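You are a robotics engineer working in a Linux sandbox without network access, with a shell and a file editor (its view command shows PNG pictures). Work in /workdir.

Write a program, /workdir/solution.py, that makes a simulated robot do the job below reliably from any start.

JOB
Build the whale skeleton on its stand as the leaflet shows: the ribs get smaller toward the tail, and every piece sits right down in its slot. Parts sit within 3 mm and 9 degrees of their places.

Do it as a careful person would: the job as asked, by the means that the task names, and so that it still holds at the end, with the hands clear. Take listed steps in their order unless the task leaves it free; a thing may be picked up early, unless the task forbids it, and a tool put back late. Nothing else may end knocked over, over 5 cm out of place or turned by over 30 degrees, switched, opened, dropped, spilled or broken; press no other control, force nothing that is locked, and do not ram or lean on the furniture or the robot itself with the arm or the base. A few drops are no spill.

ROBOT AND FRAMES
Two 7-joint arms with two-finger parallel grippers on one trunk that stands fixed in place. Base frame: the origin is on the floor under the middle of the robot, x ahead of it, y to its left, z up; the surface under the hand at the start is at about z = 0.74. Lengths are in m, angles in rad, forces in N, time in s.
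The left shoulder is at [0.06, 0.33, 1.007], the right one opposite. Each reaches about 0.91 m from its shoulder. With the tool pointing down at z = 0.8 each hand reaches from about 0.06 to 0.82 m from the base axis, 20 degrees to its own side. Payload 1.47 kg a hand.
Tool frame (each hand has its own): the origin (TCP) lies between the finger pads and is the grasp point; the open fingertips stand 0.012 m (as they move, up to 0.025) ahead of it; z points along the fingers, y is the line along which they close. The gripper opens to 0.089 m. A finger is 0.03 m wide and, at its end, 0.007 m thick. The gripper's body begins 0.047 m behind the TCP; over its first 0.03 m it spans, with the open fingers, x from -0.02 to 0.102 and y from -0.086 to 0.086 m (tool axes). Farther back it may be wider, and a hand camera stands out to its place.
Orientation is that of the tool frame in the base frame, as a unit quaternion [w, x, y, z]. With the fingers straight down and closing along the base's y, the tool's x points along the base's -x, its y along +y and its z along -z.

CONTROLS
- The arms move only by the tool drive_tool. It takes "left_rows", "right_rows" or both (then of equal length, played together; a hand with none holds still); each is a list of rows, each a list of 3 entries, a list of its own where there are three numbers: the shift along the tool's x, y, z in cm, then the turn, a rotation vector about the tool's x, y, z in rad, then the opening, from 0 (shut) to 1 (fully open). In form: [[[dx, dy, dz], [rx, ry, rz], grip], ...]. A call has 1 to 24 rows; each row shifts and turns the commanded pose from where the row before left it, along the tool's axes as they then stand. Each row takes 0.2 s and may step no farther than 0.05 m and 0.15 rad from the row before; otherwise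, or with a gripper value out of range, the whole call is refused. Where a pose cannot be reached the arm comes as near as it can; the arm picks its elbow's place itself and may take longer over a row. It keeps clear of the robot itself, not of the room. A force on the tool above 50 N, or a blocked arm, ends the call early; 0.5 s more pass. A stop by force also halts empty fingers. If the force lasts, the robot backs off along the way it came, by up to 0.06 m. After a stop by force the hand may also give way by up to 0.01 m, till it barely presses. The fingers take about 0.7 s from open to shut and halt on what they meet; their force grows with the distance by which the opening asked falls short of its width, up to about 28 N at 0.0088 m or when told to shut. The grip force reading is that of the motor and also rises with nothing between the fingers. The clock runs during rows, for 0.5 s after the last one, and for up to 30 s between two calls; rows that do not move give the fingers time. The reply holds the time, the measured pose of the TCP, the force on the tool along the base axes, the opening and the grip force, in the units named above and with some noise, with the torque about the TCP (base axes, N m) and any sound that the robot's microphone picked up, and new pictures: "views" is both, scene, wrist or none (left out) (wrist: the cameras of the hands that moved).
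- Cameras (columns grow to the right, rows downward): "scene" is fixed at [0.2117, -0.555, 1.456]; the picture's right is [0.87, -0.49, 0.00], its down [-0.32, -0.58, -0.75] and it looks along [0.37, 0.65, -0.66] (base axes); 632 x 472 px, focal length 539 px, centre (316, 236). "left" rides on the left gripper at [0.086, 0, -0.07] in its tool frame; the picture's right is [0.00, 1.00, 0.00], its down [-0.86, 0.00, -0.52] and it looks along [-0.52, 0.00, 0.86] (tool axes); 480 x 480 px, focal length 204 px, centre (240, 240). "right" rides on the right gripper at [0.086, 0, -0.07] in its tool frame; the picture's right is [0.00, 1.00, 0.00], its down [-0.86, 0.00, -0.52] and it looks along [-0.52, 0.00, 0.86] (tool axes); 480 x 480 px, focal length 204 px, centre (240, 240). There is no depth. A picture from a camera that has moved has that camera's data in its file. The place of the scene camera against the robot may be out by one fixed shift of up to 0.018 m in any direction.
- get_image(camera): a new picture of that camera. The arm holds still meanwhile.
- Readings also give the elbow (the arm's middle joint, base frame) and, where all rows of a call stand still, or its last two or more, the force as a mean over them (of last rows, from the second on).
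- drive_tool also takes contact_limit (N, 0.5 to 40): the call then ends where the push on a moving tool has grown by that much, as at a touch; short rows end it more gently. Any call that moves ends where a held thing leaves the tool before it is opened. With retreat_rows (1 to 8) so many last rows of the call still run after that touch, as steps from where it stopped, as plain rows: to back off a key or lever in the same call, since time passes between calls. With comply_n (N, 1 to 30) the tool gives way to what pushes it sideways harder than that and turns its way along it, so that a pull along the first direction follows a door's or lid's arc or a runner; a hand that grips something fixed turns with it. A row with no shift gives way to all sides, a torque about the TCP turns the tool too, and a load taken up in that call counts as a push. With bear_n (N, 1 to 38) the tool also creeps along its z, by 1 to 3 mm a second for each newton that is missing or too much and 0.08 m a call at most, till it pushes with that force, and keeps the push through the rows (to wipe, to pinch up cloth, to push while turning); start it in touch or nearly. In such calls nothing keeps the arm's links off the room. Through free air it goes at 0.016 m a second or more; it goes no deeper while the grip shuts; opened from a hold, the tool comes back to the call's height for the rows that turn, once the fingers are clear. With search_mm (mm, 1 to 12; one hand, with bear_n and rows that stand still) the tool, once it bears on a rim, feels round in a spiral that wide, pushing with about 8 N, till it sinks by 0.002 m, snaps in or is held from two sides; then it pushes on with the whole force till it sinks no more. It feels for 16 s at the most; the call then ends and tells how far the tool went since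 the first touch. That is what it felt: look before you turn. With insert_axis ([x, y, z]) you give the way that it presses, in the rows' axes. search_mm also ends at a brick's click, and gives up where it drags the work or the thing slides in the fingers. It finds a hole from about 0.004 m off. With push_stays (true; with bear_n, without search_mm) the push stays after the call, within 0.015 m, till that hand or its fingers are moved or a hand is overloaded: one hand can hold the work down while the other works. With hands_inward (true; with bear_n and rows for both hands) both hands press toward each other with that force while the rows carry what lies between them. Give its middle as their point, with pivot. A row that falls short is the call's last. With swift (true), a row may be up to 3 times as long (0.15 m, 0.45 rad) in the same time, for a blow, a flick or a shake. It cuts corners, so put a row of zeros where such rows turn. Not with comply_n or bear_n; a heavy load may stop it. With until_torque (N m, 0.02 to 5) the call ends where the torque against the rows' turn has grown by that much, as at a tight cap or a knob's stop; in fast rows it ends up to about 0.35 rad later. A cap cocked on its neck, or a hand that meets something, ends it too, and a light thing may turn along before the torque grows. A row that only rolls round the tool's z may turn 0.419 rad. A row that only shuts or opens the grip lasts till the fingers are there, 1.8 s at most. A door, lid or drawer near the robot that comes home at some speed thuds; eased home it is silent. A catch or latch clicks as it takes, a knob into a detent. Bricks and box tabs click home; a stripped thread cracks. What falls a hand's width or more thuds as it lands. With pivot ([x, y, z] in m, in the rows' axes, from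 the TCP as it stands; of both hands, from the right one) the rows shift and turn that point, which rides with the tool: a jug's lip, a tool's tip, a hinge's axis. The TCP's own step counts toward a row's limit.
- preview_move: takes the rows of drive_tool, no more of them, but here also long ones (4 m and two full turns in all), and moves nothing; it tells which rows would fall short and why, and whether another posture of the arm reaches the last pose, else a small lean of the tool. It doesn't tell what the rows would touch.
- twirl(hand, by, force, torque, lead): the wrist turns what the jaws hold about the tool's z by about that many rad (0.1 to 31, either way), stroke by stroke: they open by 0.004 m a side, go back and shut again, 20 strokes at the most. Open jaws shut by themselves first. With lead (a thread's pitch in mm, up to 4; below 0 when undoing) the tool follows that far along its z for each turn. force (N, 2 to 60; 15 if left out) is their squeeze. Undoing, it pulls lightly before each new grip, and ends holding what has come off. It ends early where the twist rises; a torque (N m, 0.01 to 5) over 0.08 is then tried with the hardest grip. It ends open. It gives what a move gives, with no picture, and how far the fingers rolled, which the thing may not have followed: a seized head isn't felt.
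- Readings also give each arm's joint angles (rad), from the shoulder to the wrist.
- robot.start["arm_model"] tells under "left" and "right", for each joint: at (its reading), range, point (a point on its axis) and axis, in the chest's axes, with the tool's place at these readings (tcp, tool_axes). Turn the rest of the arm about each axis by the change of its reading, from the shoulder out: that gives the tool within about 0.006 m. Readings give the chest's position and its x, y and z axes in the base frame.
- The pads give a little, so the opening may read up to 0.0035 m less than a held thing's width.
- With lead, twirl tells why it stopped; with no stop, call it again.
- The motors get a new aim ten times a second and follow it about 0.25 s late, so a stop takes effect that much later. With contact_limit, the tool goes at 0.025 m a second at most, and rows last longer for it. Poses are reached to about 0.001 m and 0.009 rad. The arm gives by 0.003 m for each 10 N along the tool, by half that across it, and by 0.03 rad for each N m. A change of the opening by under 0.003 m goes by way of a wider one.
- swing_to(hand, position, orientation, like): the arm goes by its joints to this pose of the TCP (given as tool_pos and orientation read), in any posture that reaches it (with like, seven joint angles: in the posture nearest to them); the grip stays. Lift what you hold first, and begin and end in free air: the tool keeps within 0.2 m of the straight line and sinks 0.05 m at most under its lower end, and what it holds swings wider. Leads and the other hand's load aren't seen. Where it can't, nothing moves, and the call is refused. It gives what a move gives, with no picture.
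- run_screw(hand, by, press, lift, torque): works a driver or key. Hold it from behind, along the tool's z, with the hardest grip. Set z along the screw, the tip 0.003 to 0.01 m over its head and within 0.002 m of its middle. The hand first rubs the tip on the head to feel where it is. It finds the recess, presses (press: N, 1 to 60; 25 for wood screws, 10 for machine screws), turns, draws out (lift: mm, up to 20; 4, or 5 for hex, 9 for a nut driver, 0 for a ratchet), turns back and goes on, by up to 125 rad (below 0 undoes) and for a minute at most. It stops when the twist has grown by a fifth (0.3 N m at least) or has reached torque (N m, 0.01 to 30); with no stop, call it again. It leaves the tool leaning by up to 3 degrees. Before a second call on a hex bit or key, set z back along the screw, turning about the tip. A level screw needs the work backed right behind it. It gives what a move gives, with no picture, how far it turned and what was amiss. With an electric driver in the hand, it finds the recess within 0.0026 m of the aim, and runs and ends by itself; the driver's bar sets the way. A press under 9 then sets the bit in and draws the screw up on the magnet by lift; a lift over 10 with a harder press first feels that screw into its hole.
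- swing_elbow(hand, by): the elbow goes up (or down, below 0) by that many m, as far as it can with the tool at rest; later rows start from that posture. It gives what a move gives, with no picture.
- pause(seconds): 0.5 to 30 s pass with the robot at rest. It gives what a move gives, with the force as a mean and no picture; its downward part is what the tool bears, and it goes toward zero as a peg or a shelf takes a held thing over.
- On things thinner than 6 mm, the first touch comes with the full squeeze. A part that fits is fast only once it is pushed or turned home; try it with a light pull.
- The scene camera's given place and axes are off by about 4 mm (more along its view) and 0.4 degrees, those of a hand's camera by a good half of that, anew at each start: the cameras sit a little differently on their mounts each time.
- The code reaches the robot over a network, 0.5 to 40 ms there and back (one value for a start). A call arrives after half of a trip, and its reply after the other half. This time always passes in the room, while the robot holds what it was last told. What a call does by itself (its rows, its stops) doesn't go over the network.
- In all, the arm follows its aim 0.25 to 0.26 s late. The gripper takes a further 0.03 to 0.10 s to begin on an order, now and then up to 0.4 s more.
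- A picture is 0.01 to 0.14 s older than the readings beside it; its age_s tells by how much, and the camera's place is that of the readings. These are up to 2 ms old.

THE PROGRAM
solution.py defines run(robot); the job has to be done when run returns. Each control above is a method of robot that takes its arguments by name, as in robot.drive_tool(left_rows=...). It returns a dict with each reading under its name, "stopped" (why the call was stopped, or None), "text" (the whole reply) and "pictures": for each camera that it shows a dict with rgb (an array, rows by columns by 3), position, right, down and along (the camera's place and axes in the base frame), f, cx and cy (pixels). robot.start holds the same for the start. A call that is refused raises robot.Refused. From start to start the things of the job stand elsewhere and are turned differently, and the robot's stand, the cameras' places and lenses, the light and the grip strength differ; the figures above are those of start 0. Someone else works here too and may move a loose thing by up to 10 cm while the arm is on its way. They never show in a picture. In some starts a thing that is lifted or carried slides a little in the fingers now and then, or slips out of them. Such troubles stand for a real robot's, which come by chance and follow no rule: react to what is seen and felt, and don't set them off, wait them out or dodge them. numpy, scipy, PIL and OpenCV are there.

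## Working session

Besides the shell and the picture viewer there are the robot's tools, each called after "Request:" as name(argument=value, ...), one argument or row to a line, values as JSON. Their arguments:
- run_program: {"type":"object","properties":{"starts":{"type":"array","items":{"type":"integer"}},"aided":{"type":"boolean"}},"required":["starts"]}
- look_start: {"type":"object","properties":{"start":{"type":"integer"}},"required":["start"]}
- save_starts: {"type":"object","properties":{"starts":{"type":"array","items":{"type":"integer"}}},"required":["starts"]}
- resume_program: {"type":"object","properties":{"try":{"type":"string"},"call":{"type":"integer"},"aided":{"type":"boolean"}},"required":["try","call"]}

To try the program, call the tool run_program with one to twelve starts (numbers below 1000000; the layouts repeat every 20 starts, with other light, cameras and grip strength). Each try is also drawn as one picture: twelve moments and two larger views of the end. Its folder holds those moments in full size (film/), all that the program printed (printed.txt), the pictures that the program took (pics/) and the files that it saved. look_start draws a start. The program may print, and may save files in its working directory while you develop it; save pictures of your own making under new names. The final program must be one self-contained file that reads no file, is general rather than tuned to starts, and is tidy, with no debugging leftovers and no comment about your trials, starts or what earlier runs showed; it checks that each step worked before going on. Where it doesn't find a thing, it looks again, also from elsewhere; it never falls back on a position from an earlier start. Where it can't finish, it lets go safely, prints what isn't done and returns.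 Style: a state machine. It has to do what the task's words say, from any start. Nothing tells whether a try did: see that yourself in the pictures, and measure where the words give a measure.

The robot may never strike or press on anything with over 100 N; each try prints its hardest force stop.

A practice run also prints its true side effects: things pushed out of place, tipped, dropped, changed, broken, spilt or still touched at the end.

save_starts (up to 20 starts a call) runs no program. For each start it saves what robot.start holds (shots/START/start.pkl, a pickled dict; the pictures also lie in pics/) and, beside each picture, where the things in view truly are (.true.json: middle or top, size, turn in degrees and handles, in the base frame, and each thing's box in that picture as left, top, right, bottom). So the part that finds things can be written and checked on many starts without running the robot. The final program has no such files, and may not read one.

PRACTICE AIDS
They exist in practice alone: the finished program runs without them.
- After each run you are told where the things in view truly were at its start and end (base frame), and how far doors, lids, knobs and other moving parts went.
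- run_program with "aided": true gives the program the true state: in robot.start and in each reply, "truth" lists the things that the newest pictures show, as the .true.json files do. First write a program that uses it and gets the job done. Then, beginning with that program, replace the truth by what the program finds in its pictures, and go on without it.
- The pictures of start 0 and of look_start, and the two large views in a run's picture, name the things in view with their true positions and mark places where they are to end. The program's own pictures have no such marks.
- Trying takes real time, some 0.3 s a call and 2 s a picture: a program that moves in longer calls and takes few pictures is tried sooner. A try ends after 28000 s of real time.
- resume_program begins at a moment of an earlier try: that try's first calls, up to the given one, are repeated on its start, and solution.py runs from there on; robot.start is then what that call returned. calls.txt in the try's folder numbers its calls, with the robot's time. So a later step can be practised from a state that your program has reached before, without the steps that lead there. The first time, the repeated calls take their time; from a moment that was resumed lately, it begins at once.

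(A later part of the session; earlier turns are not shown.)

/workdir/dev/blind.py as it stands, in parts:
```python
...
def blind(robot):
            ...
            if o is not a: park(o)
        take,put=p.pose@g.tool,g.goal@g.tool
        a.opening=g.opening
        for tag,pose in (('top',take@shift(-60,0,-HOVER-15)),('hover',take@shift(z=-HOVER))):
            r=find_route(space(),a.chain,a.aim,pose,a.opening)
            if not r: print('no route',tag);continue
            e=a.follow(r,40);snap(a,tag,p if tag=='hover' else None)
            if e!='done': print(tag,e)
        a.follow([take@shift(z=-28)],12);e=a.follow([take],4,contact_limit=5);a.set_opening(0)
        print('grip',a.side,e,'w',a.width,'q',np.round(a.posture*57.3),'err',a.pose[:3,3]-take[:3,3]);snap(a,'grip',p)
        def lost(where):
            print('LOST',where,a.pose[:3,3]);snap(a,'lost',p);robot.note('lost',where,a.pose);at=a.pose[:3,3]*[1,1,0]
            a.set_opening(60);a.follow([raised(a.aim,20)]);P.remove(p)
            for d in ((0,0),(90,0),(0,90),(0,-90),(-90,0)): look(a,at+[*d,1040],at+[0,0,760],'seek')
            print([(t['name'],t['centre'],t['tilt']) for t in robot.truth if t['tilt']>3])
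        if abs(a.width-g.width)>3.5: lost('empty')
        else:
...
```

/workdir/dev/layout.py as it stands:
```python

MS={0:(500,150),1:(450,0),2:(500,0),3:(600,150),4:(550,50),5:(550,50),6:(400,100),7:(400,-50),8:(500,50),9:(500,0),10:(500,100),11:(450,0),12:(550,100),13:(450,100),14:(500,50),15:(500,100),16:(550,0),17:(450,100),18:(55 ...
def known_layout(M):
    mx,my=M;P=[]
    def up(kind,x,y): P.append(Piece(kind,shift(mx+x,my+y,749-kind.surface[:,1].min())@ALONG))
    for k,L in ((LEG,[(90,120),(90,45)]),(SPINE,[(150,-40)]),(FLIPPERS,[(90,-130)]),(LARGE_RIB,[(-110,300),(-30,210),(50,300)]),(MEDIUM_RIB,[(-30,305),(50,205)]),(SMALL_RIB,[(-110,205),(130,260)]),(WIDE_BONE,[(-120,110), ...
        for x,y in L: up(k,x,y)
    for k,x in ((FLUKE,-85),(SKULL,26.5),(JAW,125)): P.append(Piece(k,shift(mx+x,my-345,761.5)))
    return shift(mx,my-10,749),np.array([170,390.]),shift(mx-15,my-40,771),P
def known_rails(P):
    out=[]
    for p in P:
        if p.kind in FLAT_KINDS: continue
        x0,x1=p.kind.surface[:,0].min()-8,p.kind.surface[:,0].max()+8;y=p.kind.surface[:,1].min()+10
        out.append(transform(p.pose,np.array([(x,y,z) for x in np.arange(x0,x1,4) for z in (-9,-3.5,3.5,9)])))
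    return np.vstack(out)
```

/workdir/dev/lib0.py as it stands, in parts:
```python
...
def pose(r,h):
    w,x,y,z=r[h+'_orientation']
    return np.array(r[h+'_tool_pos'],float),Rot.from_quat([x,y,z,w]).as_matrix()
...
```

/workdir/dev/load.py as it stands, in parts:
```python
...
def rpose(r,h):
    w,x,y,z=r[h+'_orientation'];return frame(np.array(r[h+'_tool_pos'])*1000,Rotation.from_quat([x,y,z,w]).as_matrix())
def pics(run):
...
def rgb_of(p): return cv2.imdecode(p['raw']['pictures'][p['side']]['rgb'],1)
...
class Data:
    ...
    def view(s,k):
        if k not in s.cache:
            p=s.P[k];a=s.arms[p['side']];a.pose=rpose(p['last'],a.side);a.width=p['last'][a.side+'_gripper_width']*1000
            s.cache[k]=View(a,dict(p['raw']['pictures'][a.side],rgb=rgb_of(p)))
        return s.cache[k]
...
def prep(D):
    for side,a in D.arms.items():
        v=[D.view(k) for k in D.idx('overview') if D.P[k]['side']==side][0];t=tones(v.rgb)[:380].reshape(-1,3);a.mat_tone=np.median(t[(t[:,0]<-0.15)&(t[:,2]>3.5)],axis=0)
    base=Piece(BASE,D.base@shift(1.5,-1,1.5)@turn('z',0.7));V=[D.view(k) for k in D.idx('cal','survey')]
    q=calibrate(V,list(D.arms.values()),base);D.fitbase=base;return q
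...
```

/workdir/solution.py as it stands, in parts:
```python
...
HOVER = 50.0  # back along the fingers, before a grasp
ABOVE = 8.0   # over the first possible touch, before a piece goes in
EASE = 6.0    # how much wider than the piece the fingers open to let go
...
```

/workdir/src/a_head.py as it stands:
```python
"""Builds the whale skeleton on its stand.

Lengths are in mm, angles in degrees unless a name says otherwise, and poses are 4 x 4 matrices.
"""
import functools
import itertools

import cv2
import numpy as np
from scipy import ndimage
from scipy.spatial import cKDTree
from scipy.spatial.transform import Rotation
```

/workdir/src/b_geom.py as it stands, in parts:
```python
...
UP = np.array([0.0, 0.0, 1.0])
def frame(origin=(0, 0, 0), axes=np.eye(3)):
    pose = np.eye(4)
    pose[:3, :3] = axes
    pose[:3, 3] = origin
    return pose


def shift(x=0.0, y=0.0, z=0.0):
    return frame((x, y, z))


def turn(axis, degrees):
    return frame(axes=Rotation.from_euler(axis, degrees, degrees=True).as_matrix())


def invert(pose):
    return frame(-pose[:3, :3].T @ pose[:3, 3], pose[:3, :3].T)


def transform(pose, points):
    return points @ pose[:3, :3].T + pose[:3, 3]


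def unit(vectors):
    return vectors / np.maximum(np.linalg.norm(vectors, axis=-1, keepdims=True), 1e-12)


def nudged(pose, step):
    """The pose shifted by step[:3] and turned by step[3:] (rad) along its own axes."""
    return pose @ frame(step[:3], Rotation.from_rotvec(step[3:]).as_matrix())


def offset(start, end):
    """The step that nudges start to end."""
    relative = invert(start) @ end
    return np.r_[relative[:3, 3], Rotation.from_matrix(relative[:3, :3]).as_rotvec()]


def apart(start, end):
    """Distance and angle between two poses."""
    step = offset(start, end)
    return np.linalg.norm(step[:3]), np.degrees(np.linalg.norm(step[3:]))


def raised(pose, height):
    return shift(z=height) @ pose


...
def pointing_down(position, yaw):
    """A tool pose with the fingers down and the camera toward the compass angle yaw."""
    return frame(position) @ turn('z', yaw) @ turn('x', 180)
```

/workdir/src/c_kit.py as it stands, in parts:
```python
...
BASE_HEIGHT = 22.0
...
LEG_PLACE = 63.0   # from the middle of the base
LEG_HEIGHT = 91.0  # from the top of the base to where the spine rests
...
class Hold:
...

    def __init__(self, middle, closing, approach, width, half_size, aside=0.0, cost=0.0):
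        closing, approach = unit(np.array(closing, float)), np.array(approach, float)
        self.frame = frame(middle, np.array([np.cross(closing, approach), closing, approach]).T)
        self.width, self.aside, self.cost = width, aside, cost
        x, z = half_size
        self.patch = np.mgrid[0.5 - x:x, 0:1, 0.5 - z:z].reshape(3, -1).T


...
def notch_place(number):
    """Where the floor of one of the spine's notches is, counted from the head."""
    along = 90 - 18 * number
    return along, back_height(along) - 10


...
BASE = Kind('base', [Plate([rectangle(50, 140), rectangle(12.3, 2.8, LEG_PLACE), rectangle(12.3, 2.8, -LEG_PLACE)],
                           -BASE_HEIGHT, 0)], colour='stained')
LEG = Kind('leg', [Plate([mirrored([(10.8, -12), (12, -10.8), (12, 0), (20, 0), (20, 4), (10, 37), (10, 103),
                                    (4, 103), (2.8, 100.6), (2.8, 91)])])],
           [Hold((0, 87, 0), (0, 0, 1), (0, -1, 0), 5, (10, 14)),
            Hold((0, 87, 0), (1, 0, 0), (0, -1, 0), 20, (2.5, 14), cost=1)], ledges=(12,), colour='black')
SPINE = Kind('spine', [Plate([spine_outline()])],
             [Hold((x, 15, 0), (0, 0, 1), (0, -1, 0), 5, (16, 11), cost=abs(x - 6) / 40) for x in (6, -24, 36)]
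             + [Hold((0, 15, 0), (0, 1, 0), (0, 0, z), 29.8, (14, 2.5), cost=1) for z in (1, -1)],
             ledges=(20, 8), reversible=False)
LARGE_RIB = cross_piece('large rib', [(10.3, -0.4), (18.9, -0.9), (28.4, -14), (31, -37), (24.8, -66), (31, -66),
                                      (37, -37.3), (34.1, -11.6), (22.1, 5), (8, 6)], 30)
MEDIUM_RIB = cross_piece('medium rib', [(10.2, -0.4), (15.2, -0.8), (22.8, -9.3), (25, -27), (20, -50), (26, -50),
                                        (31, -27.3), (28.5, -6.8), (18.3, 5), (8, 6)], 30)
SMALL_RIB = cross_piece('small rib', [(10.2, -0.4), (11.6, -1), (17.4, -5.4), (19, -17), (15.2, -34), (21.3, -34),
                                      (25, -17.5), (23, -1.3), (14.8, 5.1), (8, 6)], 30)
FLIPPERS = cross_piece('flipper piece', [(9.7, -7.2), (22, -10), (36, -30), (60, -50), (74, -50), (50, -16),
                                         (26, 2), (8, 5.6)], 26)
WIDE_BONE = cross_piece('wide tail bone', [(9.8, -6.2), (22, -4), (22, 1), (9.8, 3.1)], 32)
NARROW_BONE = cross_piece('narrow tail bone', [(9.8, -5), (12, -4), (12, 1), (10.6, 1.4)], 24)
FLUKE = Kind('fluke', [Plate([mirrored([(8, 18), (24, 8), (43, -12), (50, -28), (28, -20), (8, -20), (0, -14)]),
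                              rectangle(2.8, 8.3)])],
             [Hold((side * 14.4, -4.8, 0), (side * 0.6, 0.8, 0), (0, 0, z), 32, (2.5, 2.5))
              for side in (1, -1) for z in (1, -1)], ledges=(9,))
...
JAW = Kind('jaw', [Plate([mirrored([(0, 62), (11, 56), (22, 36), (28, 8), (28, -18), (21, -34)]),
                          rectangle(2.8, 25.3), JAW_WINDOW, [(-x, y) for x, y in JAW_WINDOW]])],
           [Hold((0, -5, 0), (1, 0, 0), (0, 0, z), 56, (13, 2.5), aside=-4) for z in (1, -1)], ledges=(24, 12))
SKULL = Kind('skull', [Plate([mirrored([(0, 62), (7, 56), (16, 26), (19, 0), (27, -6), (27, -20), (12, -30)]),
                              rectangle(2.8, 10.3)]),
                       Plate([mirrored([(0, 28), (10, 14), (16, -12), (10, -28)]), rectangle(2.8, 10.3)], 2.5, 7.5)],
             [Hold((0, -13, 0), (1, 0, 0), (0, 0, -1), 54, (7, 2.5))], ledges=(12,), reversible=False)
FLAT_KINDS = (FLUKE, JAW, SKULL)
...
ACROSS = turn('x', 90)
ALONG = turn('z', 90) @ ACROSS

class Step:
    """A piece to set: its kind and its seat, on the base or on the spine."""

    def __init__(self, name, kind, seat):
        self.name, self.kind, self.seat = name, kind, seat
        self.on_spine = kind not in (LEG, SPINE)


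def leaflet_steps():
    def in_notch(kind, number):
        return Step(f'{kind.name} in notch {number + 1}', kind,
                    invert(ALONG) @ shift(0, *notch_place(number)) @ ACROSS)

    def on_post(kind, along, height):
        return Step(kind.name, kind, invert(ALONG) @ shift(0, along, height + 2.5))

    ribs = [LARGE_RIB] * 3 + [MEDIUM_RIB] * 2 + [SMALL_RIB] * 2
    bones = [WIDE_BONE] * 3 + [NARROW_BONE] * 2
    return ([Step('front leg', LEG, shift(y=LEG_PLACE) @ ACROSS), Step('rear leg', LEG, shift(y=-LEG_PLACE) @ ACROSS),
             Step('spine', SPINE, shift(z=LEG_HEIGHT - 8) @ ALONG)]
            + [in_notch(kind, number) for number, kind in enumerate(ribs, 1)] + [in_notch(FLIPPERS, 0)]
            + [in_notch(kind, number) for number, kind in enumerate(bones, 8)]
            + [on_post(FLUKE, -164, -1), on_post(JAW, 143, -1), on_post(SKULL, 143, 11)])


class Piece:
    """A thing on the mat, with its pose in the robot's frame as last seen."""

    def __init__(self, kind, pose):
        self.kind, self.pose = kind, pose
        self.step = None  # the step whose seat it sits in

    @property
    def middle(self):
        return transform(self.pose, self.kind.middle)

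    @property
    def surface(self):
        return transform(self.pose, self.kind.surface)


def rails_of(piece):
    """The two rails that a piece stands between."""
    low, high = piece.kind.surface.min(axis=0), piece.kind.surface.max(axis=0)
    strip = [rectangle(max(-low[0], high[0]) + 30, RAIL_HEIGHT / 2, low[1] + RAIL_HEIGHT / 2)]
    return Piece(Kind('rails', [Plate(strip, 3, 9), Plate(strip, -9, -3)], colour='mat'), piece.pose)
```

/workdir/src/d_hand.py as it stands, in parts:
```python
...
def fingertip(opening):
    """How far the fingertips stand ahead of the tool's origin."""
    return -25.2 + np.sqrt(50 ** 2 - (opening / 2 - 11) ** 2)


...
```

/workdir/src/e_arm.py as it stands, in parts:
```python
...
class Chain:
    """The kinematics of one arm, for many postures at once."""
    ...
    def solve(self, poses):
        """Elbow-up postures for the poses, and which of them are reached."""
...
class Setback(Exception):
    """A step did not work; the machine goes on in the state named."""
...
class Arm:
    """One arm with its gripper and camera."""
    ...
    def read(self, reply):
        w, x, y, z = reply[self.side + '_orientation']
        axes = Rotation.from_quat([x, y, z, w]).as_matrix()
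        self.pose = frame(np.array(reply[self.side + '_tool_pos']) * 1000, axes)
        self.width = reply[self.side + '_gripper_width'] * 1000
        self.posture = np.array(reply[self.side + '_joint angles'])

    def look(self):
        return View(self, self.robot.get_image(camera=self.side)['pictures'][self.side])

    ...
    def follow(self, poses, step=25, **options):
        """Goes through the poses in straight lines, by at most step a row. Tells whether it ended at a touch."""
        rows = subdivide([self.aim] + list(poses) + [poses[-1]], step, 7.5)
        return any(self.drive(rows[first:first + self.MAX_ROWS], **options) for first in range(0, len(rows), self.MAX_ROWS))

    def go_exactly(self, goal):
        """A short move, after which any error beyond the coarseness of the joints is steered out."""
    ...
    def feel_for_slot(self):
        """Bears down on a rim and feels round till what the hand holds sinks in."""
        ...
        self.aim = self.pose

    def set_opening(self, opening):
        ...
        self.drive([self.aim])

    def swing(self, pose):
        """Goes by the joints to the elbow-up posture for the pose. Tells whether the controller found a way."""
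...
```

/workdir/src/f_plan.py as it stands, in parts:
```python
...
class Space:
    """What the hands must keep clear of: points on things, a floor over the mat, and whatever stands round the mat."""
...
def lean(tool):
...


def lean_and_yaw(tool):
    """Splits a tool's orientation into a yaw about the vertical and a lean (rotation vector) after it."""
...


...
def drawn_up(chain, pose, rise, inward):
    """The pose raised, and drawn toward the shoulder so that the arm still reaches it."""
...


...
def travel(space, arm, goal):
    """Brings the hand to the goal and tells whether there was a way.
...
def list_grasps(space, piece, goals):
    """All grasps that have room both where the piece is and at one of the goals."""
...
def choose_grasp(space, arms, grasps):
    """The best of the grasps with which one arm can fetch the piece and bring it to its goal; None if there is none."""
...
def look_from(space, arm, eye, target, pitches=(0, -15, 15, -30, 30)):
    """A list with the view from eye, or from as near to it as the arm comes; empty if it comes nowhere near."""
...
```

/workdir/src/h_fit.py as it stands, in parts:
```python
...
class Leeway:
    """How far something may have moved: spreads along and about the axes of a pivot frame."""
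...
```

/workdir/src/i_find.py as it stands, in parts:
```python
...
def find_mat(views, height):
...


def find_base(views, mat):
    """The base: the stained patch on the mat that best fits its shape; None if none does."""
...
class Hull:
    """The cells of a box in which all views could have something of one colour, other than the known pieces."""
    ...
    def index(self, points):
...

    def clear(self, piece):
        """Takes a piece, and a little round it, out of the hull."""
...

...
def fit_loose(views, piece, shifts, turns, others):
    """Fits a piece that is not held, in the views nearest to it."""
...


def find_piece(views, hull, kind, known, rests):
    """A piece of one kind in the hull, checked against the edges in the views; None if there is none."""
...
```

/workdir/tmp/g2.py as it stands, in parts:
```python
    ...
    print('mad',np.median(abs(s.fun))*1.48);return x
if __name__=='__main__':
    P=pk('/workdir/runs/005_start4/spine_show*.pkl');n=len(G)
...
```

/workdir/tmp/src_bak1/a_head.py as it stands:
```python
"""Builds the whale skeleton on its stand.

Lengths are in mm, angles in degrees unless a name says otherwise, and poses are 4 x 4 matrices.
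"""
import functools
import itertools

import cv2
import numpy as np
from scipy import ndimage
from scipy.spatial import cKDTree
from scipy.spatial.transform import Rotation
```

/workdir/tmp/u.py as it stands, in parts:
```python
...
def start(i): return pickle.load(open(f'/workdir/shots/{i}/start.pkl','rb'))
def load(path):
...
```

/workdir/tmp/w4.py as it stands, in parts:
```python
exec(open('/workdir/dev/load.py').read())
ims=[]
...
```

```bash
cd /workdir; python3 - <<'E'
k='/workdir/src/c_kit.py';s=open(k).read()
a=s.index('class Step:');b=s.index('class Piece:')
s=s[:a]+'''class Step:
    """A piece to set: its kind, and its seat in the base's frame."""

    def __init__(self, name, kind, seat):
        self.name, self.kind, self.seat = name, kind, seat
        self.on_spine = kind not in (LEG, SPINE)
        # 1 at the head and -1 at the tail where a push tips the spine over a leg, else 0
        self.overhang = np.sign(seat[1, 3]) * (self.on_spine and abs(seat[1, 3]) > LEG_PLACE)


def leaflet_steps():
    spine = shift(z=LEG_HEIGHT - 8)

    def in_notch(kind, number):
        return Step(f'{kind.name} in notch {number + 1}', kind, spine @ shift(0, *notch_place(number)) @ ACROSS)

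    def on_post(kind, along, height):
        return Step(kind.name, kind, spine @ shift(0, along, height + 2.5))

    ribs = [LARGE_RIB] * 3 + [MEDIUM_RIB] * 2 + [SMALL_RIB] * 2
    bones = [WIDE_BONE] * 3 + [NARROW_BONE] * 2
    return ([Step('front leg', LEG, shift(y=LEG_PLACE) @ ACROSS), Step('rear leg', LEG, shift(y=-LEG_PLACE) @ ACROSS),
             Step('spine', SPINE, spine @ ALONG)]
            + [in_notch(kind, number) for number, kind in enumerate(ribs, 1)] + [in_notch(FLIPPERS, 0)]
            + [in_notch(kind, number) for number, kind in enumerate(bones, 8)]
            + [on_post(FLUKE, -164, -1), on_post(JAW, 143, -1), on_post(SKULL, 143, 11)])


'''+s[b:]
open(k,'w').write(s)
k='/workdir/src/a_head.py';s=open(k).read()
s=s.replace("import functools","import collections\nimport functools");open(k,'w').write(s)
E
cat > src/j_scene.py <<'E'

# ---------------------------------------------------------------- what is known of the table

class Scene:
    """The mat, the base, the racks, and the pieces that are not in a hand."""

    def __init__(self, mat, base):
        self.mat, self.base = mat, base
        self.pieces, self.racks = [], []
        self.unseen = 120.0  # how high over the mat things may stand that are not found yet

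    def things(self):
        return [self.base, *self.pieces, *self.racks]

    def stand(self):
        """The base and all that is seated on it."""
        return [self.base] + [piece for piece in self.pieces if piece.step]

    def whale(self):
        """The spine and all that is seated on it."""
        return [piece for piece in self.pieces if piece.step and piece.kind is not LEG]

    def space(self, without=None):
        points = np.vstack([thing.surface for thing in self.things() if thing is not without])
        return Space(self.mat, points, self.mat.pose[2, 3] + self.unseen)

    def on_base(self, *point):
        return transform(self.base.pose, np.array(point, float))

    def on_mat(self, *point):
        return transform(self.mat.pose, np.array(point, float))

    def move_stand(self, motion):
        for piece in self.stand():
            piece.pose = motion @ piece.pose

    def take_stock(self, views, kinds):
        """Finds the pieces in their racks, the largest first."""
        hulls = {colour: Hull(views, colour, self.mat, self.mat.pose, self.mat.half_size, self.unseen + 10, [self.base])
                 for colour in {kind.colour for kind in kinds}}
        for kind in sorted(kinds, key=lambda kind: -kind.radius):
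            flat = kind in FLAT_KINDS
            piece = find_piece(views, hulls[kind.colour], kind, [self.base, *self.pieces], [LYING if flat else STANDING])
            if piece:
                hulls[kind.colour].clear(piece)
                self.pieces.append(piece)
                self.racks += [] if flat else [rails_of(piece)]
                if kind is SPINE and piece.pose[:3, 0] @ self.base.pose[:3, 1] < 0:
                    self.base.pose = self.base.pose @ turn('z', 180)
        self.unseen = 0.0

    def search(self, views, centre, kind):
        """A piece of the kind that is not known yet, lying anyhow round a point of the mat; None if there is none."""
        half_size = np.full(2, 110 + kind.radius)
        hull = Hull(views, kind.colour, self.mat, frame(centre - 10 * UP), half_size, 190, [self.base, *self.pieces])
        return find_piece(views, hull, kind, [self.base, *self.pieces], [STANDING, LYING, LEANING, ANYHOW])

    def fit(self, views, pieces, point, shifts, turns, held=()):
        """Fits pieces as one, with a leeway along the base's axes and about a point."""
        return Fit(views, pieces, Leeway(frame(point, self.base.pose[:3, :3]), shifts, turns), [*self.things(), *held])

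    def follow_stand(self, views, point, play, held=()):
        """Takes the stand to where the views show it, within some play of where it was. Tells whether they show it."""
        fit = self.fit(views, self.stand(), point, (play, play, 0.05), (0, 0, 0.4 * play), held)
        if fit.score > 0.25:
            self.move_stand(fit.motion)
        return fit.score > 0.25

    def dip(self, views, end, held=()):
        """By how many degrees the whale dips at its head (end 1) or its tail (end -1)."""
        fit = self.fit(views, self.whale(), self.on_base(0, end * LEG_PLACE, LEG_HEIGHT), (0.5, 0.3, 0.2), (3, 0.3, 0.3), held)
        return -end * np.degrees(fit.deviation[3])

    def fit_seated(self, views, piece, slack=1):
        turns = slack * min(1.5, 100 / piece.kind.radius) * np.ones(3)
        return self.fit(views, [piece], piece.pose[:3, 3], slack * np.array([0.7, 0.7, 3]), turns)

E
cat > src/k_machine.py <<'E'

# ---------------------------------------------------------------- the state machine

class Builder:
    """Each state is a method that returns the name of the next state, or raises a Setback that names it."""

    SETBACKS_A_STEP = 20

    def __init__(self, robot):
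        self.arms = [Arm(robot, side) for side in ('left', 'right')]
        self.arm = self.arms[0]  # the one at work; the other is at home
        self.steps = leaflet_steps()
        self.setbacks = collections.Counter()
        self.scene = self.step = self.grasp = None
        self.overviews = []
        self.places = []         # where to look next for a missing piece
        self.stand_known = True
        self.misses = 0          # how often the piece in the hand has not gone in

    def run(self, state='overview'):
        while state != 'end':
            try:
                state = getattr(self, state)()
            except Setback as setback:
                print(f'{self.step.name if self.step else "start"}, {state}: {setback}')
                self.setbacks[self.step] += 1
                state = setback.state if self.setbacks[self.step] <= self.SETBACKS_A_STEP else 'give_up'

    # ---- helpers

    def go(self, goal):
        if not travel(self.scene.space(), self.arm, goal):
            raise Setback('blocked', 'there is no free way')

    def send_home(self, arm):
        if max(apart(arm.pose, arm.home)) < 20:
            return
        if not (travel(self.scene.space(), arm, arm.home) if self.scene else arm.swing(arm.home)):
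            self.arm = arm
            raise Setback('blocked', 'there is no way home')

    def use(self, arm):
        self.send_home(self.arms[1 - self.arms.index(arm)])
        self.arm = arm

    def look_round(self, target, bearings, radius, height):
        """Views of a point from a circle over it; bearing 0 is on the robot's side."""
        self.use(min(self.arms, key=lambda arm: np.linalg.norm((arm.chain.shoulder - target)[:2]) - 70 * (arm is self.arm)))
        eyes = [target + transform(turn('z', bearing), np.array([-radius, 0, height])) for bearing in bearings]
        return [view for eye in eyes for view in look_from(self.scene.space(), self.arm, eye, target)]

    def held(self):
        return Piece(self.grasp.piece.kind, self.arm.pose @ invert(self.grasp.tool))

    def see_held(self, view, shifts, turns):
        """Finds how the piece sits in the fingers. Tells whether the view shows it."""
        leeway = Leeway(view.tool @ shift(z=fingertip(self.grasp.width) - 6), shifts, turns)
        fit = Fit([view], [self.held()], leeway, self.scene.things())
        if fit.score > 0.25:
            self.grasp.tool = invert(fit.pose) @ view.tool
        return fit.score > 0.25

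    def forget(self, piece, reason):
        self.scene.pieces.remove(piece)
        self.places = [np.append(piece.middle[:2], self.scene.mat.pose[2, 3])]
        raise Setback('seek', reason)

    def let_go(self, pose, step=None):
        """Opens the fingers a little and rises clear; the piece is taken to be at the pose."""
        arm, piece = self.arm, self.grasp.piece
        arm.grasp = None
        piece.pose, piece.step = pose, step
        self.scene.pieces.insert(0, piece)
        arm.set_opening(self.grasp.width + EASE)
        arm.follow([raised(arm.aim, 28)], 4)
        arm.follow([raised(arm.aim, 22)], 11)

    def left_to_do(self):
        done = [piece.step for piece in self.scene.pieces] if self.scene else []
        return [step for step in self.steps if step not in done]

    # ---- finding the kit

    def overview(self):
        """Finds the mat and the base from high up; each time it comes here, it looks from other places."""
        x, y = np.array([400, 120]) + bool(self.overviews) * RANDOM.uniform((-100, -150), (120, 300))
        for arm in self.arms:
            self.use(arm)
            if arm.swing(pointing_down((x, arm.sign * y, 1120), arm.sign * 90)):
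                self.overviews.append(arm.look())
                if arm.mat_tone is None:
                    arm.mat_tone = find_mat_tone(self.overviews[-1])
        mat = all(arm.mat_tone is not None for arm in self.arms) and find_mat(self.overviews, TABLE_HEIGHT)
        base = mat and find_base(self.overviews, mat)
        if not base:
            raise Setback('overview', 'the mat and the base are not in sight')
        self.scene = Scene(mat, base)
        return 'survey'

    def survey(self):
        """Looks the mat over with both hands, learns how their cameras sit, and finds the pieces."""
        scene, views = self.scene, []
        width, length = scene.mat.half_size
        for arm in self.arms[::-1]:
            self.use(arm)
            for x, y, z, pitch in ((0, -90, 215, 0), (70, 0, 215, 0), (-10, 0, 235, 25), (0, 90, 215, 0), (-30, 190, 200, -25)):
                views += look_from(scene.space(), arm, scene.on_base(x, arm.sign * y, z), scene.on_base(0, 0, 0), (pitch,))
            for x, y in ((-0.9, 0.26), (-0.9, 0.76), (0.9, 0.76), (0.9, 0.26)):
                y *= arm.sign * length
                views += look_from(scene.space(), arm, scene.on_mat(x * width, y, 250), scene.on_mat(0, y, 0))
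        if calibrate(views, self.arms, scene.base) < 0.6:
            raise Setback('overview', 'the views do not agree on the base')
        scene.mat = find_mat(views + self.overviews, scene.base.pose[2, 3] - BASE_HEIGHT) or scene.mat
        scene.take_stock(views, [step.kind for step in self.steps])
        self.overviews = []
        return 'choose'

    def seek(self):
        """Looks for the missing pieces at the next place: first where one was last, then all over the mat."""
        scene = self.scene
        self.places = self.places or [scene.on_mat(0, y * scene.mat.half_size[1], 0) for y in (0, 0.6, -0.6)]
        centre, phase = self.places.pop(0), RANDOM.uniform(-25, 25)
        views = self.look_round(centre, phase + np.arange(-120, 240, 60), 135, 255)
        missing = (collections.Counter(step.kind for step in self.steps)
                   - collections.Counter(piece.kind for piece in scene.pieces))
        for kind in sorted(missing, key=lambda kind: -kind.radius):
            piece = scene.search(views, centre, kind)
            if piece:
                scene.pieces.insert(0, piece)
                close = self.look_round(piece.middle, phase + np.array([-90, 0, 90, 180]), 80, 160)
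                fit = fit_loose(close + views, piece, (1.5, 1.5, 1.5), np.full(3, 120 / kind.radius), scene.things())
                if fit.score > 0.45:
                    piece.pose = fit.pose
                    self.places = []
                    return 'choose'
                scene.pieces.remove(piece)
        raise Setback('choose', 'no missing piece is here')

    def find_stand(self):
        """Measures anew where the stand is and whether the spine lies level on it."""
        scene = self.scene
        middle = scene.on_base(0, 0, 40)
        views = self.look_round(middle, (-35, 35), 150, 200)
        if not scene.follow_stand(views, middle, 2.5):
            views += self.look_round(middle, RANDOM.uniform(-20, 20) + np.array([100, 180, 260]), 130, 240)
            base = find_base(views, scene.mat)
            if not base:
                raise Setback('find_stand', 'the base is not in sight')
            turned = base.pose[:3, 1] @ scene.base.pose[:3, 1] < 0
            scene.move_stand(base.pose @ turn('z', 180 * turned) @ invert(scene.base.pose))
            scene.follow_stand(views, base.middle, 1.5)
        self.stand_known = True
        if scene.whale() and max(scene.dip(views, end) for end in (1, -1)) > 1.2:
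            raise Setback('press_spine', 'the spine is not level')
        return 'choose'

    # ---- setting one piece

    def choose(self):
        """Picks the leaflet's next step, a piece for it, an arm and a grasp."""
        if not self.stand_known:
            return 'find_stand'
        self.step = step = next(iter(self.left_to_do()), None)
        if not step:
            return 'inspect'
        pieces = [piece for piece in self.scene.pieces if piece.kind is step.kind and not piece.step]
        if not pieces:
            return 'seek'
        goals = [self.scene.base.pose @ step.seat @ twin for twin in step.kind.twins]
        for piece in pieces:
            space = self.scene.space(piece)
            grasps = list_grasps(space, piece, goals)
            for grasp in grasps:
                camera_inward = -step.overhang * grasp.put[:3, 0] @ self.scene.base.pose[:3, 1]
                grasp.cost += RANDOM.exponential(0.1 * self.setbacks[step]) - (0.8 if step.kind in FLAT_KINDS else 0.1) * camera_inward
            self.grasp = choose_grasp(space, self.arms, grasps)
            if self.grasp:
                self.misses = 0
                return 'approach'
        raise Setback('give_up', 'no grasp brings the piece to its place')

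    def approach(self):
        """Brings the hand over the piece and looks whether it is still there."""
        grasp, piece = self.grasp, self.grasp.piece
        self.use(grasp.arm)
        self.arm.opening = grasp.opening
        hover, views = grasp.take @ shift(z=-HOVER), []
        face = piece.pose[:3, 2] * np.sign(piece.pose[:3, 2] @ (self.arm.chain.shoulder - piece.middle))
        if abs(unit(transform(hover, CAMERA[:3, 3]) - piece.middle) @ face) < 0.25:
            if any(travel(self.scene.space(), self.arm, frame(side * face + 25 * UP) @ hover) for side in (70, -70)):
                views.append(self.arm.look())
        self.go(hover)
        views.append(self.arm.look())
        fit = Fit(views, [piece], Leeway(frame(piece.middle), (0.8, 0.8, 0.3), (0.5, 0.5, 0.8)), self.scene.things())
        if fit.score < 0.35:
            self.forget(piece, 'the piece is not where it was')
        piece.pose = fit.pose
        return 'grip'

    def grip(self):
        arm, grasp = self.arm, self.grasp
        take = grasp.take
        arm.go_exactly(take @ shift(z=-32))
        arm.follow([take], 4, contact_limit=5)
        if apart(arm.aim, take)[0] < 2:
            arm.set_opening(0)
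            if abs(arm.width - grasp.width) < 3:
                # The fingers centre the piece and turn it square; the rest of the hand's error stays in the grasp.
                grasp.tool = nudged(grasp.tool, offset(take, arm.pose) * [1, 0, 1, 0, 1, 0])
                self.scene.pieces.remove(grasp.piece)
                arm.grasp = grasp
                return 'lift'
            arm.set_opening(grasp.opening)
        arm.follow([take @ shift(z=-HOVER)], 6)
        self.forget(grasp.piece, 'the fingers did not get the piece')

    def lift(self):
        lifted = self.grasp.lifted(self.scene.space())
        self.arm.follow([raised(self.arm.aim, 30) if lifted is None else lifted], 5)
        view = self.arm.look()
        if not (self.see_held(view, (0.5, 0.2, 2.5), (0.3, 0.6, 0.4)) or self.see_held(view, (2, 0.7, 4), (3, 8, 3))):
            raise Setback('put_back', 'the piece is not in the fingers as it should be')
        return 'carry'

    def carry(self):
        self.go(raised(self.grasp.put, self.grasp.piece.kind.depth + ABOVE))
        return 'align'

    def align(self):
        """Measures the piece in the fingers and its seat in one picture, and brings the one over the other."""
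        scene, grasp, step = self.scene, self.grasp, self.step
        view = self.arm.look()
        seen = not self.misses and self.see_held(view, (0.2, 0.15, 2.5), (0.1, 0.2, 0.1))
        if not (seen or self.see_held(view, (1, 0.4, 4), (1, 4, 1))):
            raise Setback('put_back', 'the piece is not in the fingers as it should be')
        twin = min(step.kind.twins, key=lambda twin: apart(scene.base.pose @ step.seat @ twin, grasp.goal)[1])
        if not scene.follow_stand([view], grasp.goal[:3, 3], 0.7, [self.held()]):
            self.stand_known = False
            raise Setback('put_back', 'the stand is not where it was')
        grasp.goal = scene.base.pose @ step.seat @ twin
        if step.on_spine:
            fit = scene.fit([view], scene.whale(), grasp.goal[:3, 3], (0.5, 0.3, 0.05), (0, 0, 0.25), [self.held()])
            grasp.goal = fit.motion @ grasp.goal
        self.arm.go_exactly(raised(grasp.put, step.kind.depth + 5))
        return 'insert'

    def insert(self):
        """Lowers the piece past each ledge on which it can catch; where it catches, it tries a little beside."""
        grasp, kind = self.grasp, self.step.kind
        axes = self.scene.base.pose[:3, :3]
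        beside, counts = (0.45 * axes[:, 0], (0, 1, -1, 2, -2)) if kind in FLAT_KINDS else (2 * axes[:, 1], (0, 1, -1))
        for ledge in kind.ledges:
            goal = grasp.goal
            for count in counts:
                grasp.goal = frame(count * beside) @ goal
                if self.pass_ledge(ledge):
                    break
                self.arm.follow([raised(grasp.put, ledge + 5)], 3)
            else:
                self.arm.follow([raised(grasp.put, kind.depth + ABOVE)], 3)
                self.misses += 1
                self.stand_known = self.misses < 4
                raise Setback('align' if self.stand_known else 'put_back', 'the piece does not go in')
        self.arm.follow([raised(grasp.put, DROP if self.step.on_spine else -3)], 2, contact_limit=4)
        self.let_go(self.scene.base.pose @ self.step.seat, self.step)
        return 'verify'

    def pass_ledge(self, ledge):
        """Lowers the piece to 4 mm under a ledge, and tells whether it got there with nothing giving way."""
        arm, grasp, step = self.arm, self.grasp, self.step
        if step.kind in FLAT_KINDS:
            arm.follow([raised(grasp.put, ledge + 2)], 2, contact_limit=4)
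            pivot, rows = frame(grasp.goal[:3, 3], self.scene.base.pose[:3, :3]), np.arange(1, 21)
            touched = arm.follow([pivot @ shift(np.sin(row * np.pi / 4) * min(1, (20 - row) / 3), 0, ledge + 2 - 0.3 * row)
                                  @ turn('z', 0.8 * np.sin(row * np.pi / 5)) @ invert(pivot) @ grasp.put for row in rows],
                                 contact_limit=4)
        else:
            arm.follow([raised(grasp.put, min(ledge + 5, arm.aim[2, 3] - grasp.put[2, 3]))], 3, contact_limit=4)
            touched = arm.follow([raised(grasp.put, ledge - 4)], 2, contact_limit=4)
        if touched and step.kind is LEG:
            on_rim = arm.pose[2, 3]
            arm.feel_for_slot()
            grasp.goal = frame((arm.pose - grasp.put)[:3, 3] * (1 - UP)) @ grasp.goal
            return arm.pose[2, 3] < on_rim - 6
        return not touched and not (step.overhang and self.scene.dip([arm.look()], step.overhang, [self.held()]) > 1.1)

    def verify(self):
        """Looks, from just over it, whether the piece sits in its seat."""
        piece, view = self.grasp.piece, self.arm.look()
        self.scene.follow_stand([view], piece.middle, 2.0 if piece.kind is LEG else 0.5)
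        self.stand_known = self.step.on_spine
        fit = self.scene.fit_seated([view], piece)
        return 'choose' if fit.score > 0.25 and fit.deviation[2] < 3.5 else 'examine'

    def examine(self):
        """Looks at a doubtful piece from several sides."""
        piece = self.grasp.piece
        views = self.look_round(piece.pose[:3, 3] + 20 * UP, (-60, 0, 60), 120, 150)
        self.scene.follow_stand(views, piece.middle, 1.5)
        self.judge(views, piece)
        return 'choose'

    def judge(self, views, piece):
        """Raises a Setback unless the views show the piece in its seat."""
        fit = max((self.scene.fit_seated(views, piece, slack) for slack in (1, 4)), key=lambda fit: fit.score)
        if fit.score < 0.25:
            self.forget(piece, f'the {piece.step.name} is not in its seat')
        distance, degrees = apart(piece.pose, fit.pose)
        if distance > 2.5 or degrees > 7:
            name, piece.pose, piece.step = piece.step.name, fit.pose, None
            self.scene.pieces.sort(key=lambda other: other is not piece)
            raise Setback('choose', f'the {name} is {distance:.0f} mm and {degrees:.0f} degrees off')

    # ---- troubles

    def dropped(self):
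        """The piece has left the fingers: it may have fallen into its seat, or else it has to be found."""
        arm, grasp = self.arm, self.grasp
        if apart(arm.pose, grasp.put)[0] < grasp.piece.kind.depth + ABOVE + 5:
            self.let_go(self.scene.base.pose @ self.step.seat, self.step)
            return 'examine'
        arm.grasp = None
        self.places = [np.append(arm.pose[:2, 3], self.scene.mat.pose[2, 3])]
        arm.set_opening(grasp.width + EASE)
        arm.follow([raised(arm.aim, 30)], 8)
        return 'seek'

    def blocked(self):
        """The arm did not get where it was sent: it rises, and plans anew."""
        self.arm.follow([drawn_up(self.arm.chain, self.arm.aim, 30, 20)], 6, contact_limit=10)
        if not self.scene or self.scene.unseen:
            return 'survey' if self.scene else 'overview'
        return 'put_back' if self.arm.grasp else 'choose'

    def put_back(self):
        """Sets the piece down where it was taken."""
        grasp = self.grasp
        self.go(raised(grasp.take, 25))
        self.arm.follow([grasp.take], 2, contact_limit=3)
        self.let_go(grasp.piece.pose)
        return 'choose'

    def press_spine(self):
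        """Presses the whale down with shut fingers, just inside each leg."""
        scene, arm = self.scene, self.arm
        points = np.vstack([piece.surface for piece in scene.whale()])
        arm.opening = 0
        for end in (1, -1):
            place = scene.on_base(0, end * 45, 0)
            place[2] = points[np.linalg.norm((points - place)[:, :2], axis=1) < 12, 2].max() + fingertip(0)
            press = pointing_down(place, np.degrees(np.arctan2(*-scene.base.pose[1::-1, 0])))
            self.go(raised(press, 25))
            arm.follow([raised(press, -3)], 2, contact_limit=5)
            arm.follow([raised(press, 40)], 8)
        self.stand_known = False
        return 'choose'

    # ---- the end

    def inspect(self):
        """Looks the whole whale over from both sides."""
        scene, views = self.scene, []
        for along, bearings in ((-110, (-20, 70, 160)), (0, (0, 180)), (110, (20, -70, -160))):
            views += self.look_round(scene.on_base(0, along, 100), bearings, 115, 150)
        scene.follow_stand(views, scene.on_base(0, 0, 40), 1.0)
        if max(scene.dip(views, end) for end in (1, -1)) > 0.8:
            raise Setback('press_spine', 'the spine is not level')
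        for piece in [piece for piece in scene.pieces if piece.step.on_spine]:
            self.judge(views, piece)
        for arm in self.arms:
            self.send_home(arm)
        print('The whale is built.')
        return 'end'

    def give_up(self):
        """Sets down what is held, clears the hands away and tells what is left."""
        def lower_and_open():
            self.arm.follow([raised(self.arm.aim, self.scene.mat.pose[2, 3] - self.arm.aim[2, 3])], 4, contact_limit=2)
            self.let_go(self.held().pose)

        for action in (self.put_back, lower_and_open):
            if self.arm.grasp:
                with contextlib.suppress(Setback):
                    action()
        for arm in self.arms:
            with contextlib.suppress(Setback):
                self.send_home(arm)
        print('Not done:', ', '.join(step.name for step in self.left_to_do()) or 'the last check of the whale')
        return 'end'

E
cat > src/z_run.py <<'E'

def run(robot):
    Builder(robot).run()
E
sed -i 's/^import collections$/import collections\nimport contextlib/' src/a_head.py
cat > dev/mock.py <<'E'
# kinematic dry run with mocked vision
exec(open('/workdir/dev/load.py').read())
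class Refused(Exception): pass
class Mock:
    Refused=Refused
    def __init__(s,n):
        s.start=pickle.load(open(f'/workdir/shots/{n}/start.pkl','rb'));s.t=0;s.calls=0;s.pics=0;s.swings=0
        s.pose={h:rpose(s.start,h) for h in ('left','right')};s.w={h:89. for h in s.pose};s.ch={h:Chain(s.start,h) for h in s.pose};s.near=1e9
    def reply(s,stopped=None):
        r={'stopped':stopped,'text':'','t':s.t};s.calls+=1
        s.near=min(s.near,np.linalg.norm((s.pose['left']-s.pose['right'])[:2,3]))
        for h,p in s.pose.items():
            x,y,z,w=Rotation.from_matrix(p[:3,:3]).as_quat();r[h+'_orientation']=[w,x,y,z];r[h+'_tool_pos']=p[:3,3]/1000;r[h+'_gripper_width']=s.w[h]/1000;r[h+'_joint angles']=s.ch[h].solve([p])[0][0]
        return r
    def drive_tool(s,left_rows=None,right_rows=None,**kw):
        h='left' if left_rows else 'right';rows=left_rows or right_rows;ps=[]
        assert len(rows)<=24
        for d,r,g in rows:
            assert np.linalg.norm(d)<=5 and np.linalg.norm(r)<=.15,(d,r)
            s.pose[h]=nudged(s.pose[h],np.r_[np.array(d)*10,r]);ps.append(s.pose[h]);s.t+=max(.2,np.linalg.norm(d)/2.5*('contact_limit' in kw))
        s.t+=.5;s.w[h]=g*89 if g>0 else s.b.grasp.width
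        ok=s.ch[h].solve(ps)[1]
        if not ok.all(): print('   UNREACHED',h,ps[np.argmin(ok)][:3,3])
        return s.reply()
    def swing_to(s,hand,position,orientation,like):
        w,x,y,z=orientation;s.pose[hand]=frame(np.array(position)*1000,Rotation.from_quat([x,y,z,w]).as_matrix());s.t+=3.5;s.swings+=1
        if not s.ch[hand].solve([s.pose[hand]])[1][0]: print('   UNREACHED swing',position)
        return s.reply()
class FV:
    def __init__(s,a): s.arm=a;s.tool=a.pose;s.eye=(a.pose@CAMERA)[:3,3]
def _look(a): a.robot.pics+=1;return FV(a)
Arm.look=_look
class Fit:
    def __init__(s,views,pieces,leeway,others=(),tries=3): s.score=.8;s.count=200;s.motion=np.eye(4);s.pose=pieces[0].pose;s.deviation=np.zeros(6);s.views=views
def dry(n,verbose=True,builder=None):
    global find_mat_tone,find_mat,find_base,calibrate
    mat,half,base,P=known_layout(MS[n]);M=MS[n]
    find_mat_tone=lambda v:1;find_mat=lambda v,h:Mat(shift(M[0]+14,M[1]-40,h),np.array([162,382.]));find_base=lambda v,m:Piece(BASE,base)
    def calibrate(v,a,b): print('  survey views',[sum(x.arm is y for x in v) for y in a]);return 1
    def stock(s,v,k): s.pieces=P;s.racks=[rails_of(p) for p in P if p.kind not in FLAT_KINDS];s.unseen=0
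    Scene.take_stock=stock
    r=Mock(n);b=Builder(r);r.b=b;t=time.time()
    ap=b.approach
    def approach():
        g=b.grasp
        if verbose or lean(g.take)>1: print(f"  {b.step.name:30}{g.arm.side:6} cost {g.cost:5.2f} lean {lean(g.take):3.0f} {lean(g.put):3.0f} yaw {lean_and_yaw(g.take)[1]:5.0f} {lean_and_yaw(g.put)[1]:5.0f} open {g.opening} tool {g.tool[:3,3]} t {r.t:.0f}")
        return ap()
    b.approach=approach
    b.run();print('start',n,M,'sim',round(r.t),'calls',r.calls,'pics',r.pics,'swings',r.swings,'near',round(r.near),'cpu',round(time.time()-t));return b
if __name__=='__main__':
    for n in sys.argv[1:]: dry(int(n),len(sys.argv)<4)
E
export OMP_NUM_THREADS=1 OPENBLAS_NUM_THREADS=1; (timeout 550 python3 dev/mock.py 3 > tmp/m1.txt 2>&1 &); timeout 550 python3 dev/mock.py 7; sleep 20; cat tmp/m1.txt
```

```text
  survey views [9, 9]
  front leg                     left   cost  0.28 lean   0   0 yaw    90     0 open 19 tool [ 0.   97.07  0.  ] t 92
  rear leg                      right  cost  0.28 lean   0   0 yaw    90     0 open 19 tool [ 0.   97.07  0.  ] t 133
  spine                         right  cost  0.34 lean   0   0 yaw    90    90 open 19 tool [ 6.   28.07  0.  ] t 168
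  large rib in notch 2          left   cost  0.18 lean   0   0 yaw    -0   -90 open 26 tool [-0.   35.55 -8.  ] t 207
  large rib in notch 3          left   cost  0.28 lean   0   0 yaw    -0    90 open 26 tool [-0.   35.55 -8.  ] t 241
  large rib in notch 4          left   cost  0.28 lean   0   0 yaw    -0    90 open 26 tool [-0.   35.55 -8.  ] t 270
  medium rib in notch 5         left   cost  0.28 lean   0   0 yaw    -0    90 open 26 tool [-0.   35.55 -8.  ] t 300
  medium rib in notch 6         left   cost  0.28 lean   0   0 yaw    -0    90 open 26 tool [-0.   35.55 -8.  ] t 329
  small rib in notch 7          left   cost  0.28 lean   0   0 yaw    -0    90 open 26 tool [-0.   35.55 -8.  ] t 359
  small rib in notch 8          left   cost  0.28 lean   0   0 yaw    -0    90 open 26 tool [-0.   35.55 -8.  ] t 389
  flipper piece in notch 1      right  cost  0.18 lean   0   0 yaw    -0   -90 open 26 tool [-0.   35.55 -8.  ] t 420
  wide tail bone in notch 9     right  cost  0.46 lean  15  15 yaw   180    90 open 26 tool [ 0.   36.84  3.64] t 454
  wide tail bone in notch 10    right  cost  0.18 lean   0   0 yaw   180    90 open 26 tool [ 0.   35.55  8.  ] t 483
  wide tail bone in notch 11    right  cost  0.18 lean   0   0 yaw   180    90 open 26 tool [ 0.   35.55  8.  ] t 512
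  narrow tail bone in notch 12  right  cost  0.36 lean  15  15 yaw   180    90 open 26 tool [ 0.   36.57  2.64] t 540
  narrow tail bone in notch 13  right  cost  0.18 lean   0   0 yaw   180    90 open 26 tool [ 0.   35.55  8.  ] t 570
  fluke                         right  cost  0.32 lean   0   0 yaw   143   143 open 46 tool [ 24.   -12.    20.55] t 598
  jaw                           right  cost -0.72 lean   0   0 yaw   -90   -90 open 70 tool [ 0.   -9.   13.82] t 626
  skull                         right  cost -0.80 lean   0   0 yaw   -90   -90 open 68 tool [  0.   -13.    14.17] t 664
The whale is built.
start 7 (400, -50) sim 745 calls 419 pics 129 swings 52 near 398 cpu 58
  survey views [9, 9]
  front leg                     left   cost  0.28 lean   0   0 yaw    90     0 open 19 tool [ 0.   97.07  0.  ] t 90
  rear leg                      left   cost  0.28 lean   0   0 yaw    90     0 open 19 tool [ 0.   97.07  0.  ] t 127
  spine                         left   cost  0.52 lean  15  15 yaw   -90   -90 open 19 tool [ 8.44 24.1   0.  ] t 162
  large rib in notch 2          left   cost  0.18 lean   0   0 yaw    -0   -90 open 26 tool [-0.   35.55 -8.  ] t 201
  large rib in notch 3          left   cost  0.28 lean   0   0 yaw    -0    90 open 26 tool [-0.   35.55 -8.  ] t 231
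  large rib in notch 4          left   cost  0.28 lean   0   0 yaw   180    90 open 26 tool [ 0.   35.55  8.  ] t 260
  medium rib in notch 5         left   cost  0.28 lean   0   0 yaw   180    90 open 26 tool [ 0.   35.55  8.  ] t 289
  medium rib in notch 6         left   cost  0.28 lean   0   0 yaw    -0    90 open 26 tool [-0.   35.55 -8.  ] t 319
  small rib in notch 7          left   cost  0.28 lean   0   0 yaw    -0    90 open 26 tool [-0.   35.55 -8.  ] t 349
  small rib in notch 8          left   cost  0.28 lean   0   0 yaw    -0    90 open 26 tool [-0.   35.55 -8.  ] t 379
  flipper piece in notch 1      left   cost  0.18 lean   0   0 yaw    -0   -90 open 26 tool [-0.   35.55 -8.  ] t 410
  wide tail bone in notch 9     left   cost  0.28 lean   0   0 yaw    -0    90 open 26 tool [-0.   35.55 -8.  ] t 439
  wide tail bone in notch 10    right  cost  0.18 lean   0   0 yaw   180    90 open 26 tool [ 0.   35.55  8.  ] t 469
  wide tail bone in notch 11    right  cost  0.18 lean   0   0 yaw   180    90 open 26 tool [ 0.   35.55  8.  ] t 502
  narrow tail bone in notch 12  left   cost  0.36 lean  15  15 yaw    -0    90 open 26 tool [ -0.    32.43 -12.82] t 530
  narrow tail bone in notch 13  left   cost  0.18 lean   0   0 yaw    -0    90 open 26 tool [-0.   35.55 -8.  ] t 567
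  fluke                         right  cost  0.32 lean   0   0 yaw   143   143 open 46 tool [ 24.   -12.    20.55] t 595
  jaw                           right  cost  2.24 lean  30  30 yaw    90    90 open 70 tool [ 0.   -5.7  17.22] t 628
  skull                         left   cost  0.28 lean  30  30 yaw   -90   -90 open 68 tool [ 0.   -4.85 14.12] t 667
The whale is built.
start 3 (600, 150) sim 752 calls 421 pics 130 swings 53 near 368 cpu 59
```

```bash
cd /workdir; df -h . | tail -1; du -sh runs/013_start3/*; ls runs/013_start3/pics | head -6; ls runs/013_start3/pics | wc -l; head -12 runs/013_start3/calls.txt | cut -c1-200; python3 - <<'E'
exec(open('/workdir/dev/load.py').read())
P,start,notes=pics('013_start3');print(P[0]['i'],P[1]['i'],{k:v for k,v in P[0]['raw'].items() if k not in('pictures','truth')});print(P[30]['truth'][:2])
print({k:v for k,v in P[0]['raw']['pictures']['left'].items() if k!='rgb'})
f=sorted(glob.glob('runs/013_start3/pics/*.png'));print(f[:6])
im=rgb_of(P[0])
for g in f[:6]:
    x=cv2.imread(g)[...,::-1];print(g,x.shape==im.shape and np.abs(x.astype(int)-im).max())
E
```

```text
/dev/vda        252G  2.1G   80G   3% /
12K	runs/013_start3/calls.txt
3.0M	runs/013_start3/film
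1.3M	runs/013_start3/film.png
43M	runs/013_start3/log.pkl
40M	runs/013_start3/pics
16K	runs/013_start3/printed.txt
40K	runs/013_start3/solution.py
000_left.json
000_left.png
000_right.json
000_right.png
000_scene.json
000_scene.png
304
1 3.0 s swing_to
2 6.1 s swing_to
3 9.6 s swing_to
4 9.7 s get_image
5 13.6 s drive_tool
6 13.6 s get_image
7 17.4 s drive_tool
8 17.4 s get_image
9 21.2 s drive_tool
10 21.2 s get_image
11 23.8 s drive_tool
12 23.9 s get_image
4 6 {'stopped': None, 'text': 'taken', 'taken': ''}
[{'name': 'stand leg', 'centre': [0.585, 0.173, 0.817], 'size': [0.04, 0.005, 0.115], 'yaw': -180.0, 'tilt': 0, 'foot_top_z': [0.759, 0.874]}, {'name': 'stand leg', 'centre': [0.586, 0.048, 0.817], 'size': [0.04, 0.005, 0.115], 'yaw': 180.0, 'tilt': 1, 'foot_top_z': [0.759, 0.875]}]
{'position': array([0.4 , 0.2 , 1.19]), 'right': array([ 1.  , -0.  , -0.01]), 'down': array([ 0.  , -0.86,  0.52]), 'along': array([-0.01, -0.52, -0.86]), 'f': 204.4, 'cx': 240.0, 'cy': 240.0, 'age_s': 0.018}
['runs/013_start3/pics/000_left.png', 'runs/013_start3/pics/000_right.png', 'runs/013_start3/pics/000_scene.png', 'runs/013_start3/pics/005_left.png', 'runs/013_start3/pics/008_left.png', 'runs/013_start3/pics/010_left.png']
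runs/013_start3/pics/000_left.png 218
runs/013_start3/pics/000_right.png 222
runs/013_start3/pics/000_scene.png False
runs/013_start3/pics/005_left.png 0
runs/013_start3/pics/008_left.png 225
runs/013_start3/pics/010_left.png 210
```

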